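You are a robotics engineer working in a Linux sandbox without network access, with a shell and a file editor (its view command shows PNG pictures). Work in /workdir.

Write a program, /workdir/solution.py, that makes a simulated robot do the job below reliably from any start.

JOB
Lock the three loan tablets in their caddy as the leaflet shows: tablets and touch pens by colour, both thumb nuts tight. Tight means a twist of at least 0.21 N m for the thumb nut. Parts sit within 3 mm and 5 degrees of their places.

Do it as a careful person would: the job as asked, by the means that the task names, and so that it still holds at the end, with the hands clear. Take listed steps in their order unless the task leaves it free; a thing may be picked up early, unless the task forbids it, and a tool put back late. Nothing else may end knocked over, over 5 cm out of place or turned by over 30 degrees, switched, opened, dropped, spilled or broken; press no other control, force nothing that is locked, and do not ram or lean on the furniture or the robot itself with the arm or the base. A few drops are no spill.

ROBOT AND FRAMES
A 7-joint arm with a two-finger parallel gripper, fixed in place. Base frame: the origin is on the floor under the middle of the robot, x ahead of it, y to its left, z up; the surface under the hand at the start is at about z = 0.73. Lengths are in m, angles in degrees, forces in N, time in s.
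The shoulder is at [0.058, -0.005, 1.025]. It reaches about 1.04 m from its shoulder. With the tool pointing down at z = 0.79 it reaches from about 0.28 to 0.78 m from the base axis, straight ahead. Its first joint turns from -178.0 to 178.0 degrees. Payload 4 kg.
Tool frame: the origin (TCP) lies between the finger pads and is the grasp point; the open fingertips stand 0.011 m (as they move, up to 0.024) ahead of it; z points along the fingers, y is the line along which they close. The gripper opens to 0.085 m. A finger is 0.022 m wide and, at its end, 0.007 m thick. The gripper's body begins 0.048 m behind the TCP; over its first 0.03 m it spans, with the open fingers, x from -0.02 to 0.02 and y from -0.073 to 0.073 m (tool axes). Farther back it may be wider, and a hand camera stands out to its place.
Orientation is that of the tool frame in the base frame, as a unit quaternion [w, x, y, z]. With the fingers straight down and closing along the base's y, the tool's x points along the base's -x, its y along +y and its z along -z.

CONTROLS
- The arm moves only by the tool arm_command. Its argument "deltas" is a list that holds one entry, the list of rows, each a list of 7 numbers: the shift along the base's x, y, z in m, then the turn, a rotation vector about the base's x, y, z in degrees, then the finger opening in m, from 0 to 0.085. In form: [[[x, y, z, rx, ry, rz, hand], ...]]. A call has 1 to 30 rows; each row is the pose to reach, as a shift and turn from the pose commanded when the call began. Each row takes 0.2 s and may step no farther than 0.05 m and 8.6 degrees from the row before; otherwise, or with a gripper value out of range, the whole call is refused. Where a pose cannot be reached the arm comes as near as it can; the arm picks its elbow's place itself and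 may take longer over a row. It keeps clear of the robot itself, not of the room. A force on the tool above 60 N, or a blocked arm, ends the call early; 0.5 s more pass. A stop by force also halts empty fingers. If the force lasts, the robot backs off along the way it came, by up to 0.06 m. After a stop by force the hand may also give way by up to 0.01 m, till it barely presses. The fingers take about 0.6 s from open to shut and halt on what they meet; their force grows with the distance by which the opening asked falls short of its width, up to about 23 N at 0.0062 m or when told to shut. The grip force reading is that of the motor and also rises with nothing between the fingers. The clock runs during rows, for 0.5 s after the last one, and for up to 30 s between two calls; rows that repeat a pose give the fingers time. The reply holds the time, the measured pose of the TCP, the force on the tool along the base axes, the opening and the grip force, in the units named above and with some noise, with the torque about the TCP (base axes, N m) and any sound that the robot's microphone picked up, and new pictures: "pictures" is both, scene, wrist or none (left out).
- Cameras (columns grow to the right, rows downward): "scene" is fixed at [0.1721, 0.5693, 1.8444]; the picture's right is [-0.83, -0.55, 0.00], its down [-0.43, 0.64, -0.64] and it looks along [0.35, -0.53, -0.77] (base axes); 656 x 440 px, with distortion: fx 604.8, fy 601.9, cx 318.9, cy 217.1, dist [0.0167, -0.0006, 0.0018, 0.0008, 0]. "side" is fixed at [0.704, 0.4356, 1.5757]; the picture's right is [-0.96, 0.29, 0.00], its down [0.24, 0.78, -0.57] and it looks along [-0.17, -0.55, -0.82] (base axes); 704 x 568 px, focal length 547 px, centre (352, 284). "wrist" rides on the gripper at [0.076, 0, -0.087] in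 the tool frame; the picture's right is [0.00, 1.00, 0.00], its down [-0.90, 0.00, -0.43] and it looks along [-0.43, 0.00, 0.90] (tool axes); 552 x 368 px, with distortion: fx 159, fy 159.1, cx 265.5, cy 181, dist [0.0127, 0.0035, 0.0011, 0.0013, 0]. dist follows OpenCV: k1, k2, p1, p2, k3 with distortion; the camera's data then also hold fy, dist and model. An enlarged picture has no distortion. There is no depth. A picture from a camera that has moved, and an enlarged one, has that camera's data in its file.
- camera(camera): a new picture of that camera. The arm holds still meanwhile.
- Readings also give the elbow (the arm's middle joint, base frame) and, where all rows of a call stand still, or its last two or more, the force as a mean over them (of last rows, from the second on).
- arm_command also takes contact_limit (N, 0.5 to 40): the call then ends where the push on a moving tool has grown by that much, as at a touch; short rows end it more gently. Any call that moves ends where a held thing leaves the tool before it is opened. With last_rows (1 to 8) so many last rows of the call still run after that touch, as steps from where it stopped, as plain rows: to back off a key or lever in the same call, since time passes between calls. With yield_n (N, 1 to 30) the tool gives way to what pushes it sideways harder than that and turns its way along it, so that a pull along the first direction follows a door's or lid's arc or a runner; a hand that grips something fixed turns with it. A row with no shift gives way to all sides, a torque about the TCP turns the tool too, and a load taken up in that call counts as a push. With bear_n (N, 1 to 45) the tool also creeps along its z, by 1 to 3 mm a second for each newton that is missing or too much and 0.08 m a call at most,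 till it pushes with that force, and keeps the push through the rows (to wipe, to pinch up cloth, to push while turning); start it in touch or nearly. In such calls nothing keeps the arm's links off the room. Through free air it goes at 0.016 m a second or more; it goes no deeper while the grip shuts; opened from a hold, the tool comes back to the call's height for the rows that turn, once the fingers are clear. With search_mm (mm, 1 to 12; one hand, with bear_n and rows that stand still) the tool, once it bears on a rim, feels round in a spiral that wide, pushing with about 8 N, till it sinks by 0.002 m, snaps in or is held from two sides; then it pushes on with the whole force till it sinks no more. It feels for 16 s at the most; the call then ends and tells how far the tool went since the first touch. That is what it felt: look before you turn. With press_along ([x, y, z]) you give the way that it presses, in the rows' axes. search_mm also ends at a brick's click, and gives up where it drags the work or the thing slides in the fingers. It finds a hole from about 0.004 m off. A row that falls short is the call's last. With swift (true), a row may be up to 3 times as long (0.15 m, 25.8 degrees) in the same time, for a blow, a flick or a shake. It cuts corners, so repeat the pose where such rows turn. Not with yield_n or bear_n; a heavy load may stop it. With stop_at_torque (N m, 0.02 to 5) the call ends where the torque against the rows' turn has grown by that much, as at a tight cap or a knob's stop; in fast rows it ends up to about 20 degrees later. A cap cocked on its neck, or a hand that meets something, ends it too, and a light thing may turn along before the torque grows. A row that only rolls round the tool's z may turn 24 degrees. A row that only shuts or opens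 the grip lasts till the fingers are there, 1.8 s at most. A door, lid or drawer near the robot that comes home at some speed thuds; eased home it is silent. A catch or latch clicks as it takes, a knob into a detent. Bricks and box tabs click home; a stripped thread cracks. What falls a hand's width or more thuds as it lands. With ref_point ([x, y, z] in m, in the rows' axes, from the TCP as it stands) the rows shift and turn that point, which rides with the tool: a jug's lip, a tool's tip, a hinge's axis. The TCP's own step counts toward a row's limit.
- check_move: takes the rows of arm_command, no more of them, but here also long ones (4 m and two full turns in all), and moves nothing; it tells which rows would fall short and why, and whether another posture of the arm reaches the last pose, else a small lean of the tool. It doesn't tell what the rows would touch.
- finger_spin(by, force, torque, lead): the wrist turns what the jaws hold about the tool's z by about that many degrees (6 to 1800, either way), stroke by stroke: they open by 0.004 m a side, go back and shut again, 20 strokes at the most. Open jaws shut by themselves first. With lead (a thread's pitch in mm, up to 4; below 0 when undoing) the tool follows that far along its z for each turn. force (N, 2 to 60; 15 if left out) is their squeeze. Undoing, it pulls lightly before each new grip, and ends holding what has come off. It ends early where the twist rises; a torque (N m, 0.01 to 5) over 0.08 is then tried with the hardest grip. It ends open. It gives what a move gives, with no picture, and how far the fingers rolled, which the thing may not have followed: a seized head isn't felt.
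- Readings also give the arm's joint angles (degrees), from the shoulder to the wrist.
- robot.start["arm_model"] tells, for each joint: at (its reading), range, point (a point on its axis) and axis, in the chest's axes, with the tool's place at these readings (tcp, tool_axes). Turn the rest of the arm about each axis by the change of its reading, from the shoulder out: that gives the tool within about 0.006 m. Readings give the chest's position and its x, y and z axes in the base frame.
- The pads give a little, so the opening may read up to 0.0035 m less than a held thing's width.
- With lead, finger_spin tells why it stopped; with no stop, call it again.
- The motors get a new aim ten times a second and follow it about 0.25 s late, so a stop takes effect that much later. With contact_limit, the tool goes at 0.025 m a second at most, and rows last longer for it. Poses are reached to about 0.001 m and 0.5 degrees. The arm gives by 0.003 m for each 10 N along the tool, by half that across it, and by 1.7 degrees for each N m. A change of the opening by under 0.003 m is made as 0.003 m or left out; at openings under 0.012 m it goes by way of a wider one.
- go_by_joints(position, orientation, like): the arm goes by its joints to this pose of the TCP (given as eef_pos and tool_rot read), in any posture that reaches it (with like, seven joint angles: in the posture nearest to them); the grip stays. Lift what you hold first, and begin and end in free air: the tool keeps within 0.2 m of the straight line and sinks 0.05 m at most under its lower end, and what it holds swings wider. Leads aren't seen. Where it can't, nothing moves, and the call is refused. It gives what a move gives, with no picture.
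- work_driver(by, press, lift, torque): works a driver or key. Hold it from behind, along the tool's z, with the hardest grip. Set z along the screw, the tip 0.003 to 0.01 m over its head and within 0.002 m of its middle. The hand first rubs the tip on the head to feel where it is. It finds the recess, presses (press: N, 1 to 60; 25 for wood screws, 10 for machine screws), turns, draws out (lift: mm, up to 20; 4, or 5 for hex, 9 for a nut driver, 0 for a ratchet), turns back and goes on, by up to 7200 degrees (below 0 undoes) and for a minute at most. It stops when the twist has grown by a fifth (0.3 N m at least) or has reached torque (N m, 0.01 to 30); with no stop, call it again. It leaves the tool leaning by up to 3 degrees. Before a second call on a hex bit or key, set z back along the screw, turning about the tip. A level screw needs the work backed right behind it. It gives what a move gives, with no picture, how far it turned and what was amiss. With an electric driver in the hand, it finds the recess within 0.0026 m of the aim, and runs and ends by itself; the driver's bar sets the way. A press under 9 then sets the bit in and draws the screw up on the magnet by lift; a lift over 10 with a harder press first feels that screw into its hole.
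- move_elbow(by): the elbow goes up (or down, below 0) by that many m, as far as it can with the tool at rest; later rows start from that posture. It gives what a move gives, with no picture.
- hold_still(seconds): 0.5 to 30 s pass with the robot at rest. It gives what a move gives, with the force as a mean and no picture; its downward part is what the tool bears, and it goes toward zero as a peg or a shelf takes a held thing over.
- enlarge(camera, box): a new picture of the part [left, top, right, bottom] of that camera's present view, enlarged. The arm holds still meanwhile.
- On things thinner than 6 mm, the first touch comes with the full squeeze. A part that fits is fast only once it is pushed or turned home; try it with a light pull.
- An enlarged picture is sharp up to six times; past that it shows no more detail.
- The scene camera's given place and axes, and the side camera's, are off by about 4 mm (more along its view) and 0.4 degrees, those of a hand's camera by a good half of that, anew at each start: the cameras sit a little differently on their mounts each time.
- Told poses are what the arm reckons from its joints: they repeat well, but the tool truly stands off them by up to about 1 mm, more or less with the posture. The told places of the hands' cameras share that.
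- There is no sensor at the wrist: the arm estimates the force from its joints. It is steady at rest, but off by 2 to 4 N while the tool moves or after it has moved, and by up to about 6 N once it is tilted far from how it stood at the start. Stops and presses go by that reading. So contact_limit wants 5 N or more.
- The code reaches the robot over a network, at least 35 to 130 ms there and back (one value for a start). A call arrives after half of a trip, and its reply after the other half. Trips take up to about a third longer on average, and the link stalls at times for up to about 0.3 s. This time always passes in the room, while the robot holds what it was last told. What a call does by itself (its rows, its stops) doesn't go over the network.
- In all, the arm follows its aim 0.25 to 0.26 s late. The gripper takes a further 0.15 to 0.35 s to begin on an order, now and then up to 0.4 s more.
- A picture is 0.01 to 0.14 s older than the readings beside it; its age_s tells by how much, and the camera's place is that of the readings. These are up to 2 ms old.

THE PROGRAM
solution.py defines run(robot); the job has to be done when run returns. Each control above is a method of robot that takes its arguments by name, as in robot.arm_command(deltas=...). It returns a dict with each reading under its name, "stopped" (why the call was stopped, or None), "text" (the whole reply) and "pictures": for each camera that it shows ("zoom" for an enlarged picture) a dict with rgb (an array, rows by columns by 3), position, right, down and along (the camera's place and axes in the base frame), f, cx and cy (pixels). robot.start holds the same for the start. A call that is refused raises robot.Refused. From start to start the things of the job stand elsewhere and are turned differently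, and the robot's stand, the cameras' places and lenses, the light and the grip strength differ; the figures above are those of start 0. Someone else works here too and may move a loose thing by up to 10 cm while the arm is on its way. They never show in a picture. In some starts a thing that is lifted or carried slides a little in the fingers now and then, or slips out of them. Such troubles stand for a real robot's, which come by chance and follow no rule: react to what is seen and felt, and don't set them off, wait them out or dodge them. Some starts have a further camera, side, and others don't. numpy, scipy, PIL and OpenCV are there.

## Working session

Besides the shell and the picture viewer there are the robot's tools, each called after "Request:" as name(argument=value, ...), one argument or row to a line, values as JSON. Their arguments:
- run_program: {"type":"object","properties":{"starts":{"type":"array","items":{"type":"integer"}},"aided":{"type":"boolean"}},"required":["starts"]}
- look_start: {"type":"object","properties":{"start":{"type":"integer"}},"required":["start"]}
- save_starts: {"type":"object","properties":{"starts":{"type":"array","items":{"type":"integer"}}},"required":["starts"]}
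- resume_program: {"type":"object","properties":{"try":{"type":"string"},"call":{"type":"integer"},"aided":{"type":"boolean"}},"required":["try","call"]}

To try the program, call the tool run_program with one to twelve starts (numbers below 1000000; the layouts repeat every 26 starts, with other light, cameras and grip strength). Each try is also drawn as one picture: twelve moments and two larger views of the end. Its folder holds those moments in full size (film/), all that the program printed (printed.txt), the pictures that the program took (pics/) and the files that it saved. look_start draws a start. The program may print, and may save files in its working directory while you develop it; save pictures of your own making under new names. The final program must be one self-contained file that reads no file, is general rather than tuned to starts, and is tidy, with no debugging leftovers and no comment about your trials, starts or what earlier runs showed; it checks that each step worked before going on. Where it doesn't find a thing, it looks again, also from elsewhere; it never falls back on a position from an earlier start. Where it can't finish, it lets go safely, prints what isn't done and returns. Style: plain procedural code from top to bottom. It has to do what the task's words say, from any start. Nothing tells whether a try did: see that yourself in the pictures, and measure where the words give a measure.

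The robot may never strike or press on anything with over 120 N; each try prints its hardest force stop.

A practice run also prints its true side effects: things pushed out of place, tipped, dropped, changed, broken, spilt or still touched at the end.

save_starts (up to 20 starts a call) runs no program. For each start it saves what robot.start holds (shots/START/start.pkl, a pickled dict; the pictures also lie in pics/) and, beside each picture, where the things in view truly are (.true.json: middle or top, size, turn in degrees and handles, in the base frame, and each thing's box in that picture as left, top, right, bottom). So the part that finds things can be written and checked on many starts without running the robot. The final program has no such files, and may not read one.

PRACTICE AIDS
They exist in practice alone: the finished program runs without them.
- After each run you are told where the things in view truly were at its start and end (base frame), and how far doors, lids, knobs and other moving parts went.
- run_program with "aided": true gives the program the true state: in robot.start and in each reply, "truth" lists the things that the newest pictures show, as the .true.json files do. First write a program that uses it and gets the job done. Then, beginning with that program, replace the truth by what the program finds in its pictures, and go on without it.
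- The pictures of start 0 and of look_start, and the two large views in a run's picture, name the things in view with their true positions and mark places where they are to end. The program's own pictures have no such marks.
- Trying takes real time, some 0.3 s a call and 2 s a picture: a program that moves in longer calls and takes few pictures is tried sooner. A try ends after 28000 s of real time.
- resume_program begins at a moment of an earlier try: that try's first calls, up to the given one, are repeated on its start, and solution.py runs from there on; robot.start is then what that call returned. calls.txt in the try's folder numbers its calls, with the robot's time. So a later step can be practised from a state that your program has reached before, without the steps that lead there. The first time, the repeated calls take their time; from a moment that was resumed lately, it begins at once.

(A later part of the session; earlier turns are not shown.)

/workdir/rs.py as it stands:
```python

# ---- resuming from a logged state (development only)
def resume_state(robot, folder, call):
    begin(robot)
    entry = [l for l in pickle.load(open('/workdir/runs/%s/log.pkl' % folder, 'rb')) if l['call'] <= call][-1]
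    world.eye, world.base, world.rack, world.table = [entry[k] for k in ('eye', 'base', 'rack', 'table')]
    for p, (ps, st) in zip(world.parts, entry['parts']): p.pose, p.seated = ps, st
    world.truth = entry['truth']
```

```bash
cd /workdir && ls && wc -l src/*.py dev.py rs.py xdrop.py
```

```text
__pycache__
build.sh
col.py
dev.py
e1.py
e2.py
e3.py
ed1.py
ev.sh
geo1.py
geo2.py
geo3.py
geo4.py
lay.py
lg.sh
lib0.py
lv.py
mk.sh
off.py
p.py
pics
rs.py
runs
shots
solution.py
src
src_024
src_0705
start0
stn.py
stn2.py
stn_boxes.txt
stop1.py
stop2.py
sub.py
t1.py
t10.py
t11.py
t2.py
t3.py
t4.py
t5.py
t6.py
t7.py
t8.py
t9.py
tb.py
tbar.py
te.py
tend.py
tile.py
tl.py
tplan.py
track.py
tri.py
ts.py
tseat.py
tseat2.py
tstray.py
x.py
x005.npy
x009.npy
xdrop.py
  140 src/a_head.py
   81 src/b_solids.py
  230 src/c_vision.py
   87 src/d_models.py
  165 src/e_motion.py
  253 src/f_find.py
  139 src/f_stray.py
  326 src/g_steps.py
  144 src/h_run.py
  119 dev.py
    8 rs.py
   42 xdrop.py
 1734 total
```

```bash
cd /workdir && cat src/a_*.py src/b_*.py src/c_*.py src/d_*.py
```

```text
"""Locks the three loan tablets in their caddy, in the leaflet's order.

Dividers, tablets, touch pens, sleeves, lock bar, thumb nuts: each part is found with the hand
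camera, gripped in a way that keeps the hand clear of its neighbours, lowered into its place by
feel and checked in a picture.  Lengths are in metres, angles in degrees, poses are 4 x 4 matrices.
"""
from contextlib import suppress
from functools import lru_cache
from itertools import chain, product
from types import SimpleNamespace as Record

import cv2
import numpy as np
from numpy.linalg import inv, norm
from scipy.optimize import least_squares
from scipy.spatial.transform import Rotation

# The robot.
SHOULDER = np.array([0.06, 0.0, 1.025])
UPPER_ARM, FOREARM, HAND = 0.4208, 0.3143, 0.3095
FINGERTIP = 0.0232                      # how far the nearly shut fingers end ahead of the TCP
PAD = 0.011                             # half the width of a finger
WIDE = 0.085
# A finger's outline: distance back from its tip, thickness, half width.
FINGER = np.array([[0.000, 0.007, 0.011], [0.010, 0.008, 0.011], [0.013, 0.013, 0.012],
                   [0.034, 0.015, 0.0135], [0.039, 0.023, 0.0195], [0.050, 0.031, 0.0195],
                   [0.088, 0.061, 0.0195], [0.104, 0.061, 0.0195]])

# The table and the caddy.  The caddy's frame lies in the middle of its slots, on its top face,
# with x along the slots, away from the pen holes.
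TABLE = 0.730
BASE_HEIGHT = 0.026
SLOT_DEPTH = 0.020
COLOUR_ROWS = {"pink": 0.04, "teal": 0.0, "yellow": -0.04}
DIVIDER_ROWS = (-0.06, 0.06, -0.02, 0.02)
PEN_HOLES = -0.128
POST_ROWS = (-0.088, 0.088)
POST_SHOULDER, POST_TOP = 0.084, 0.143
PITCH, THREAD = 0.00125, 0.007          # a nut goes down this far in one turn, and in all
TIGHT = 0.28                            # the twist (N m) that a nut is to bear: 0.21 and a margin
CLEAR = TABLE + BASE_HEIGHT + POST_TOP + 0.022      # whatever is above this height passes over everything

# The rack.  Its frame lies on the table under the middle tablet, with y towards the dividers.
RACK_FLOOR, RACK_TOP = 0.004, 0.0273
RACK_NEAR, RACK_LEFT = -0.1165, 0.1565    # its end towards the robot and its side towards the pens
KIT_RADIUS = 0.55                       # what lies farther from the rack belongs to other kits
DRAW_OUT = 0.035                        # a part that has risen this far is out of its slot
RACK_TABLETS = (0.0325, 0.0, -0.0325)
RACK_DIVIDERS = (0.1457, 0.1187, 0.0917, 0.0647)
RACK_PENS = ((0.025, 0.2045), (0.065, 0.2045), (0.105, 0.2045))

# The parts.  A part's frame lies in the middle of its underside.  Each kind has its size, the turns
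# at which it can be gripped, the finger opening to take it with, how deep and how far off its middle
# it may be gripped (best first), how far it goes down after meeting its slot or post, and how much of
# that way may be left when it stops, as it may have slid down in the fingers.
ANY_TURN = tuple(range(0, 360, 15))
DIVIDER = Record(name="divider", size=(0.160, 0.004, 0.085), corner=0.013, turns=(0, 180), opening=0.012,
                 depths=(0.026, 0.021, 0.015, 0.009), offsets=(0, -0.006, -0.012, -0.018), leans=(0, -7, 7, -14, 14, -18, 18),
                 entry=SLOT_DEPTH, slack=0.003)
TABLET = Record(name="tablet", size=(0.213, 0.007, 0.138), corner=0.008, turns=(0, 180), opening=0.016,
                depths=(0.030, 0.024, 0.018), offsets=(0,), leans=(0,), entry=SLOT_DEPTH, slack=0.003)
PEN = Record(name="touch pen", size=(0.009, 0.009, 0.110), turns=ANY_TURN, opening=0.017,
             depths=(0.028, 0.020, 0.014, 0.010), offsets=(0, -0.004), leans=(0,), entry=SLOT_DEPTH, slack=0.015)
SLEEVE = Record(name="sleeve", size=(0.018, 0.018, 0.036), turns=ANY_TURN, opening=0.028,
                depths=(0.022, 0.015, 0.010), offsets=(0, -0.004, -0.008), leans=(0,), entry=0.059, slack=0.018)
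BAR = Record(name="lock bar", size=(0.204, 0.024, 0.012), turns=(0, 180), opening=0.034,
             depths=(0.0095,), offsets=(0, -0.01, 0.01, -0.02, 0.02, -0.03, 0.03), leans=(0, -4, 4, -8, 8),
             entry=0.023, slack=0.003)
NUT = Record(name="thumb nut", size=(0.030, 0.030, 0.014), turns=ANY_TURN, opening=0.040,
             depths=(0.0115,), offsets=(0,), leans=(0,), entry=0.011, slack=0.0015)
PLATES = (DIVIDER, TABLET)
PEN_TIP = 0.0135                        # the length of a pen's dark cone

# Weights on the logarithms of red, green and blue whose sum is higher inside an edge than outside it.
# Those of the colours add up to nought, so that shadows make no edge.
TONES = {"dark": (-0.33, -0.34, -0.33), "light": (0.33, 0.34, 0.33), "pink": (0.5, -1.0, 0.5),
         "teal": (-1.0, 0.6, 0.4), "yellow": (0.3, 0.7, -1.0), "red": (1.0, -0.7, -0.3),
         "wood": (1.0, 0.0, -1.0), "grey": (-1.0, 0.0, 1.0),
         "pale": (-0.8, 0.2, 1.2)}

# What the program knows about the robot and the room; run() fills it.
world = Record()


class Setback(Exception):
    """A step did not work out; the message says what was seen or felt."""


# ------------------------------------------------------------------------------------------- poses

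def pose(x=0.0, y=0.0, z=0.0, yaw=0.0, pitch=0.0, roll=0.0):
    angles = np.radians([yaw, pitch, roll])
    (sy, sp, sr), (cy, cp, cr) = np.sin(angles).tolist(), np.cos(angles).tolist()
    return np.array([[cy * cp, cy * sp * sr - sy * cr, cy * sp * cr + sy * sr, x],
                     [sy * cp, sy * sp * sr + cy * cr, sy * sp * cr - cy * sr, y],
                     [-sp, cp * sr, cp * cr, z],
                     [0, 0, 0, 1]])


def apply(frame, points):
    return np.asarray(points) @ frame[:3, :3].T + frame[:3, 3]


def shifted(frame, shift):
    moved = frame.copy()
    moved[:3, 3] += shift
    return moved


def raised(frame, height):
    return shifted(frame, [0, 0, height])


def wrap(angle):
    return (angle + 180) % 360 - 180


def heading(frame):
    """The turn of a frame about the vertical; for the tool, the side on which its camera is."""
    side = frame[:2, 1] * np.sign(frame[2, 2])
    return np.degrees(np.arctan2(-side[0], side[1]))


def bearing(point):
    return np.degrees(np.arctan2(point[1] - SHOULDER[1], point[0] - SHOULDER[0]))


def radius(point):
    return norm(point[:2] - SHOULDER[:2])


def direction(angle):
    return np.array([np.cos(np.radians(angle)), np.sin(np.radians(angle)), 0.0])


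def tool_down(yaw, tilt=0.0, lean=0.0):
    """The tool pointing down, tilted to point towards its camera's side and leaned across its jaws."""
    return pose(yaw=yaw, roll=lean) @ pose(pitch=-tilt, roll=180)


# ------------------------------------------------------------------------------------------ solids
# A solid is (frame, low corners, high corners): one or more boxes in one frame.

def gripper_boxes(opening, with_camera=True):
    """The gripper in the tool's frame, its fingers cut into slices."""
    tip = FINGERTIP - 1.7 * opening ** 2
    boxes = [(-0.02, -0.043, -0.08, 0.02, 0.043, -0.062), (-0.038, -0.045, -0.2, 0.038, 0.045, -0.08)]
    if with_camera:
        boxes.append((0.03, -0.03, -0.13, 0.1, 0.03, -0.075))
    for back in np.arange(0, FINGER[-1, 0], 0.004):
        thickness, half = (np.interp(back, FINGER[:, 0], FINGER[:, column]) for column in (1, 2))
        inner = opening / 2 * np.interp(back, (0.05, 0.09), (1, 0.3))
        boxes += [(-half, inner, tip - back - 0.004, half, inner + thickness, tip - back),
                  (-half, -inner - thickness, tip - back - 0.004, half, -inner, tip - back)]
    return np.array(boxes)[:, :3], np.array(boxes)[:, 3:]


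@lru_cache
def gripper_points(opening):
    """Points on the front faces of the gripper's boxes, and on the edges of the long ones."""
    points = []
    for low, high in zip(*gripper_boxes(opening)):
        xs, ys, zs = (np.linspace(end, start, int((end - start) / 0.008 + 1.9)) for start, end in zip(low, high))
        points += [*product(xs, ys, zs[:1]), *product(xs[[0, -1]], ys[[0, -1]], zs[1:-1])]
    return np.array(points)


def block(frame, size):
    return frame, np.array(size) * [-0.5, -0.5, 0], np.array(size) * [0.5, 0.5, 1]


def corners(frame, size):
    return apply(frame, np.array(list(product((-0.5, 0.5), (-0.5, 0.5), (0, 1)))) * size)


def furniture():
    """The rack, the pen holder, the shelf behind them and the two leaning leaflets."""
    if world.rack is None:
        return []
    return [(world.rack, [RACK_NEAR, -0.05, 0], [-RACK_NEAR, RACK_LEFT, RACK_TOP]),
            (world.rack, [0.005, 0.19, 0], [0.125, 0.22, 0.03]),
            (world.rack, [0.175, -1, 0], [0.45, 0.09, 0.08]),
            (world.rack @ pose(0.18, 0, 0.08, pitch=25), [0, -1, 0], [0.15, 0.045, 0.36]),
            (world.rack @ pose(pitch=25), [0, 0.285, 0], [0.2, 0.7, 0.36])]


def caddy(base):
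    """The base with its posts."""
    solids = [block(base @ pose(-0.014, 0, -BASE_HEIGHT), (0.264, 0.208, BASE_HEIGHT))]
    for row in POST_ROWS:
        solids += [block(base @ pose(0, row), (0.015, 0.015, POST_SHOULDER)), block(base @ pose(0, row), (0.008, 0.008, POST_TOP))]
    return solids


def place_of(part):
    return world.base @ part.seat if part.seated else part.pose


def surroundings(but=None):
    """Everything known to stand in the room, except one part."""
    known = [part for part in world.parts if part is not but and part is not world.held and place_of(part) is not None]
    return furniture() + ([] if world.base is None else caddy(world.base)) + [block(place_of(part), part.kind.size) for part in known]


def blockers(view, but=None):
    """Everything that may hide something from the hand camera."""
    held = [] if world.held is None else [block(view.tool @ inv(world.hold), world.held.kind.size)]
    return [*surroundings(but), *held, (view.tool, *gripper_boxes(world.gap, with_camera=False))]


def clearance(points, solids):
    """The least distance from the points to the solids."""
    least = np.inf
    for frame, low, high in solids:
        local = frame[:3, :3].T @ (points - frame[:3, 3]).T
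        outside = np.maximum(np.maximum(np.array(low)[:, None] - local, local - np.array(high)[:, None]), 0)
        least = min(least, (outside * outside).sum(0).min())
    return np.sqrt(least)



# ---------------------------------------------------------------------------------------- pictures

# Where the hand camera sits on the tool by design; its axes are right, down and along.
CAMERA_MOUNT = pose(0.0757, 0, -0.0871, pitch=-25.47) @ pose(yaw=90)


def told_camera(picture):
    frame = np.eye(4)
    axes = np.array([picture["right"], picture["down"], picture["along"]]).T
    frame[:3, :3] = Rotation.from_matrix(axes).as_matrix()
    frame[:3, 3] = picture["position"]
    return frame


def lens_of(picture):
    return np.array([[picture["f"], 0, picture["cx"]], [0, picture.get("fy", picture["f"]), picture["cy"]], [0, 0, 1]])


def as_view(picture):
    """A picture in linear light, with its lens and the pose of the tool that took it."""
    tool = shifted(told_camera(picture) @ inv(CAMERA_MOUNT), -world.camera_bias)
    light = (np.asarray(picture["rgb"], np.float32) / 255) ** 2.2
    return Record(light=cv2.GaussianBlur(light, (0, 0), 0.8), lens=lens_of(picture), tool=tool)


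def seen_from(view, frame):
    """The place of a view's camera in a frame."""
    return (inv(frame) @ view.tool @ world.eye)[:3, 3]


def project(view, points, eye=None):
    local = apply(inv(view.tool @ (world.eye if eye is None else eye)), points) @ view.lens.T
    return local[:, :2] / np.maximum(local[:, 2:], 1e-3)


def enlarged_view(box):
    return as_view(world.robot.enlarge(camera="wrist", box=[int(value) for value in box])["pictures"]["zoom"])


def take_view(points, margin=0.012):
    """An enlarged picture of the hand camera that shows these points and a margin around them."""
    size = np.array(world.picture_size)
    around = np.vstack([np.atleast_2d(points) + margin * direction(angle) for angle in (0, 90, 180, 270)])
    pixels = np.clip(project(Record(tool=world.tool, lens=world.lens), around), 0, size)
    low, high = pixels.min(0), pixels.max(0)
    half = size / 2 * np.clip(((high - low) / size).max(), 1 / 6, 0.9)
    middle = np.clip((low + high) / 2, half + 1, size - half - 1)
    return enlarged_view((*(middle - half), *(middle + half)))


def colour_maps(view):
    """For each colour of the job, how much each pixel looks like it; "dark" is a log brightness."""
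    red, green, blue = np.log(view.light + 0.002).transpose(2, 0, 1)
    warm, cool = red - green, blue - green
    maps = {"pink": np.minimum(np.minimum(warm - 0.55, 1.7 - warm), cool + 0.02), "teal": -0.5 - warm,
            "yellow": np.minimum(-1.3 - cool, warm - 0.12), "red": np.minimum(warm - 1.4, 0.2 - cool)}
    maps = {name: np.clip(0.5 + value / 0.2, 0, 1) for name, value in maps.items()}
    maps["dark"] = -np.maximum(np.maximum(red, green), blue) / 1.5
    return maps


def sample(view, image, points):
    columns, rows = project(view, points).astype(np.float32).T[:, None]
    return cv2.remap(image, columns, rows, cv2.INTER_LINEAR)[0]


def colour_share(view, colour, points):
    return float(sample(view, colour_maps(view)[colour], points).mean())


def spot(view, patches, yaws, least):
    """Rough poses on the table, best first, of a thing made of patches that stand out in colour.

    A patch is (its possible colours, its middle on the thing, its length, its width)."""
    step, maps = 0.002, colour_maps(view)
    camera = view.tool @ world.eye
    height, width = view.light.shape[:2]
    rays = np.array([[column, row, 1] for column in (0, width) for row in (0, height)]) @ (camera[:3, :3] @ inv(view.lens)).T
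    corners = camera[:3, 3] + rays * ((TABLE - camera[2, 3]) / np.minimum(rays[:, 2], -0.3))[:, None]
    middle = corners.mean(0)
    half = int(min(norm(corners - middle, axis=1).max(), 0.5) / step)
    found = []
    for yaw in yaws:
        grid = pose(*middle[:2], world.table, yaw) @ pose(-half * step, -half * step)
        score = np.inf
        for colours, place, length, breadth in patches:
            plane = (inv(camera) @ grid @ pose(*place))[:3, [0, 1, 3]] * [step, step, 1]
            boxes = [tuple(2 * int((side + more) / step / 2) + 1 for side in (length, breadth))
                     for more in (-0.002, 0.002, 0.012)]
            best = -np.inf
            for colour in colours:
                top = cv2.warpPerspective(maps[colour], view.lens @ plane, (2 * half, 2 * half),
                                          flags=cv2.INTER_LINEAR | cv2.WARP_INVERSE_MAP, borderMode=cv2.BORDER_REPLICATE)
                core, inner, outer = (cv2.boxFilter(top, -1, box, normalize=False) for box in boxes)
                areas = np.prod(boxes, axis=1)
                best = np.maximum(best, core / areas[0] - (outer - inner) / (areas[2] - areas[1]))
            score = np.minimum(score, best).astype(np.float32)
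        peaks = (score > least) & (score == cv2.dilate(score, np.ones((11, 11))))
        found += [(score[row, column], grid @ pose(column * step, row * step)) for row, column in np.argwhere(peaks)]
    poses = []
    for _, frame in sorted(found, key=lambda item: -item[0]):
        if all(norm(frame[:3, 3] - other[:3, 3]) > 0.02 or abs(wrap(heading(frame) - heading(other))) > 30 for other in poses):
            poses.append(frame)
    return poses


# ------------------------------------------------------------------------------------ edge fitting
# An outline is an array with one row for each point of an edge: the point, the edge's direction,
# the direction out of the shape, and the tone.

def line(start, end, tone, spacing=0.004):
    """A level edge with its shape on the left."""
    start, end = np.array(start, float), np.array(end, float)
    along = (end - start) / norm(end - start)
    count = max(3, int(norm(end - start) / spacing))
    return np.array([[*(start + (end - start) * (index + 0.5) / count), *along, along[1], -along[0], 0, *TONES[tone]]
                     for index in range(count)])


def strip(x, y, z, length, width, tone, corner=0.002):
    """The four edges of a level rectangle, short of its corners."""
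    ahead, side, end = length / 2, width / 2, max(0.2 * width, width / 2 - corner)
    return np.vstack([line((x - ahead + corner, y - side, z), (x + ahead - corner, y - side, z), tone),
                      line((x + ahead - corner, y + side, z), (x - ahead + corner, y + side, z), tone),
                      line((x + ahead, y - end, z), (x + ahead, y + end, z), tone),
                      line((x - ahead, y + end, z), (x - ahead, y - end, z), tone)])


def circle(x, y, z, diameter, tone):
    return np.array([[*([x, y, z] + direction(angle) * diameter / 2), *direction(angle + 90), *direction(angle), *TONES[tone]]
                     for angle in range(0, 360, 10)])


def placed(frame, outline):
    turn = frame[:3, :3].T
    return np.hstack([apply(frame, outline[:, :3]), outline[:, 3:6] @ turn, outline[:, 6:9] @ turn, outline[:, 9:]])


def first_hit(view, points, solids):
    """For the ray from the camera to each point, the share of the way at which it meets the first solid."""
    least = np.full(len(points), np.inf)
    for frame, low, high in solids:
        origin = seen_from(view, frame)
        rays = (apply(inv(frame), points) - origin + 1e-9)[:, None]
        first, second = (np.atleast_2d(low) - origin) / rays, (np.atleast_2d(high) - origin) / rays
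        enter, leave = np.minimum(first, second).max(2), np.maximum(first, second).min(2)
        least = np.minimum(least, np.where((enter < leave) & (enter > 0), enter, np.inf).min(1))
    return least


def in_sight(view, points, solids):
    """Which of the points lie in the picture with none of the solids before them."""
    pixels = project(view, points)
    inside = ((pixels > 4) & (pixels < np.array(view.light.shape[1::-1]) - 5)).all(1)
    return inside & (first_hit(view, points, solids) > 0.985)


def find_edges(view, outline, frame, reach):
    """For the points of an outline, the clearest edge of their tone within reach, where there is one."""
    points, along, out = np.hsplit(placed(frame, outline)[:, :9], 3)
    pixels = project(view, points)
    along, out = (project(view, points + 1e-4 * way) - pixels for way in (along, out))
    across = along[:, ::-1] * [1, -1] / norm(along, axis=1)[:, None]
    scale = (across * out).sum(1) / 1e-4
    across, scale = across * np.sign(scale)[:, None], np.maximum(abs(scale), 200)
    rows = np.arange(len(points))

    def sides(offsets):
        """The colours just inside and just outside of each offset."""
        samples = [cv2.remap(view.light, (pixels[:, None] + (offsets + shift)[..., None] * across[:, None]).astype(np.float32),
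                             None, cv2.INTER_CUBIC, borderMode=cv2.BORDER_REPLICATE) for shift in (-0.9, -0.4, 0.4, 0.9)]
        return np.maximum(samples[0] + samples[1], 0) / 2, np.maximum(samples[2] + samples[3], 0) / 2

    # The edge is picked by its tone, and then pinned down where the light changes fastest.
    offsets = np.linspace(-1, 1, 41) * (reach * scale[:, None] + 1.5)
    inside, outside = sides(offsets)
    contrast = (np.log((inside + 0.01) / (outside + 0.01)) * outline[:, None, 9:]).sum(2)
    peak = contrast.argmax(1)
    clear = (contrast[rows, peak] > 0.035) & (peak > 0) & (peak < 40)
    offsets = offsets[rows, peak][:, None] + np.linspace(-2, 2, 41)
    inside, outside = sides(offsets)
    step = ((inside - outside) * (inside - outside)[:, 20:21]).sum(2)
    offset = offsets[rows, step.argmax(1)]
    return Record(view=view, points=outline[clear, :3], pixels=(pixels + offset[:, None] * across)[clear],
                  across=(across / scale[:, None])[clear])


def misfit(edges, frame, eye=None):
    """How far, in the room, each point lies beside the edge that was found for it."""
    return ((project(edges.view, apply(frame, edges.points), eye) - edges.pixels) * edges.across).sum(1)


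def nudge(change):
    return pose(*change[:3], yaw=change[5], pitch=change[4], roll=change[3])


def solve(misfits, spread, reach):
    """The change of parameters, each likely within its spread, that brings most misfits to nought."""
    spread = np.array(spread, float)
    free = np.flatnonzero(spread)

    def change(values):
        return np.bincount(free, values, len(spread)) * spread

    def residuals(values):
        errors = misfits(change(values)) / (reach / 4)
        return np.concatenate([np.sign(errors) * np.sqrt(np.log1p(errors ** 2)), values])

    return change(least_squares(residuals, np.zeros(len(free)), max_nfev=15).x)


def fit(view, outline, frame, spread, solids=(), reach=0.004):
    """Moves a pose until its outline lies on the picture's edges.

    The spread tells how far the pose may be off along and about its own axes.  The result tells the
    share of the visible outline that fits, and the support: the share of the whole outline."""
    for scope in np.minimum(reach, (reach, max(reach / 2, 0.002), 0.0015, 0.0008)):
        visible = outline[in_sight(view, apply(frame, outline[:, :3]), solids)]
        if len(visible) < 10:
            return Record(pose=frame, share=0.0, support=0.0, edges=None)
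        edges = find_edges(view, visible, frame, scope)
        frame = frame @ nudge(solve(lambda change: misfit(edges, frame @ nudge(change)), spread, scope))
    count = (abs(misfit(edges, frame)) < np.maximum(0.0005, 0.7 * norm(edges.across, axis=1))).sum()
    return Record(pose=frame, share=count / max(len(visible), 0.04 * len(outline)), support=count / len(outline), edges=edges)


def best_fit(fits):
    return max(fits, key=lambda found: found.support, default=Record(pose=None, share=0.0, support=0.0))


# ----------------------------------------------------------------------------- what things look like

BASE_PATCHES = [((colour,), (PEN_HOLES, row, BASE_HEIGHT), 0.024, 0.024) for colour, row in COLOUR_ROWS.items()]
RACK_PATCHES = [(tuple(COLOUR_ROWS), (0, row, RACK_FLOOR + TABLET.size[2]), *TABLET.size[:2]) for row in RACK_TABLETS]
LOOSE_PATCHES = {SLEEVE.name: [(("dark",), (0, 0, SLEEVE.size[2]), 0.016, 0.016)],
                 BAR.name: [(("red",), (0, 0, BAR.size[2]), *BAR.size[:2])],
                 NUT.name: [(("yellow",), (0, 0, NUT.size[2]), 0.028, 0.028)]}


def base_outline():
    """The base's rim, its coloured rings and those of its slots and holes that are still empty."""
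    outlines = [strip(-0.014, 0, 0, 0.264, 0.208, "grey")]
    outlines += [circle(PEN_HOLES, row, 0, 0.024, colour) for colour, row in COLOUR_ROWS.items()]
    for part in world.parts:
        x, y = part.seat[:2, 3]
        if part.kind is PEN and not part.seated:
            outlines.append(circle(x, y, 0, 0.010, "dark"))
        elif part.kind in PLATES and not part.seated:
            play = 0.0007 if part.kind is DIVIDER else 0.0016
            outlines.append(strip(x, y, 0, part.kind.size[0] + play, part.kind.size[1] + play, "dark"))
    return np.vstack(outlines)


def plate_end(kind, tone, camera, end):
    """The line at which a rounded end of an upright plate turns out of sight, and the slant of the view there."""
    (length, width, height), corner = kind.size, kind.corner
    aside, above = length / 2 - corner - end * camera[0], camera[2] - height + corner
    slant = np.arctan2(aside, above) + np.arcsin(corner / np.hypot(aside, above))
    x, z = end * (length / 2 - corner + corner * np.cos(slant)), height - corner + corner * np.sin(slant)
    return line((x, -0.3 * end * width, z), (x, 0.3 * end * width, z), tone, width / 20), slant


def plate_outline(kind, tone, camera):
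    """The top edge of an upright plate.  A divider's rounded ends count too; a tablet's are too shiny."""
    length, width, height = kind.size
    top = strip(0, 0, height, length - 2 * DIVIDER.corner, width, tone)
    ends = [plate_end(kind, tone, camera, end) for end in (-1, 1) if kind is DIVIDER]
    return np.vstack([top[abs(top[:, 3]) > 0.5], *(edge for edge, slant in ends if slant > -0.02)])


def sleeve_flanks(camera):
    """The sides and the near half of the foot of a sleeve that is seen from aside."""
    width, _, height = SLEEVE.size
    foot = circle(0, 0, 0, width, "dark")
    facing = ((camera - foot[:, :3]) * foot[:, 6:9]).sum(1) > 0
    flanks = foot[facing != np.roll(facing, 1)]
    flanks[:, 3:6] = 0, 0, 1
    count = int(np.ceil(norm(camera[:2]) / (camera[2] - height) * height / 0.0015))
    return [foot[facing], *(placed(pose(z=level), flanks) for level in np.linspace(0, height, min(count, 16) + 2)[1:-1])]


def part_outline(kind, colour, camera, on_post=False):
    """The edges of a part that stand out, for a camera at this place in the part's frame."""
    length, width, height = kind.size
    if kind in PLATES:
        return plate_outline(kind, colour or "light", camera)
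    if kind is PEN:
        rim, more = circle(0, 0, height - 0.0008, width, colour), []
    elif kind is SLEEVE:
        rim, more = circle(0, 0, height, width, "dark"), [circle(0, 0, height, 0.0087, "dark")[::2], *sleeve_flanks(camera)]
    elif kind is NUT:
        rim, more = circle(0, 0, height, 0.0295, "yellow"), [circle(0, 0, height, 0.0085, "dark")]
    else:
        rim, more = strip(0, 0, height, length, width, "red"), [circle(row, 0, height, 0.009, "dark") for row in POST_ROWS]
    sight = camera - rim[:, :3]
    return np.vstack([rim[(sight * rim[:, 6:9]).sum(1) < 0.02 * sight[:, 2]], *([] if on_post else more)])


def rack_outline(camera):
    """The rack's rim and the top edges of the dividers in it."""
    frames = [pose(0, row, RACK_FLOOR) for row in RACK_DIVIDERS]
    tops = [placed(frame, part_outline(DIVIDER, None, apply(inv(frame), camera))) for frame in frames]
    return np.vstack([strip(0, (RACK_LEFT - 0.05) / 2, RACK_TOP, -2 * RACK_NEAR, RACK_LEFT + 0.05, "wood"), *tops])


def finger_outline():
    """The grey flanks of the shut fingers and the dark seam between them, in the tool's frame."""
    rear, tip, inner, outer = -0.0139, 0.0207, 0.0008, 0.00565
    lines = [line((tip, -0.0005, 0), (tip, 0.0005, 0), "dark", 0.00016)]
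    for side in (-1, 1):
        for start, end, spacing in (((rear + 0.001, inner), (tip - 0.002, inner), 0.002),
                                    ((rear + 0.02, outer), (rear + 0.001, outer), 0.002),
                                    ((rear, 0.005), (rear, 0.0015), 0.0006)):
            lines.append(line(*[(x, side * y, 0) for x, y in (start, end)[::side]], "light", spacing))
    return placed(pose(PAD, pitch=-90), np.vstack(lines))
```

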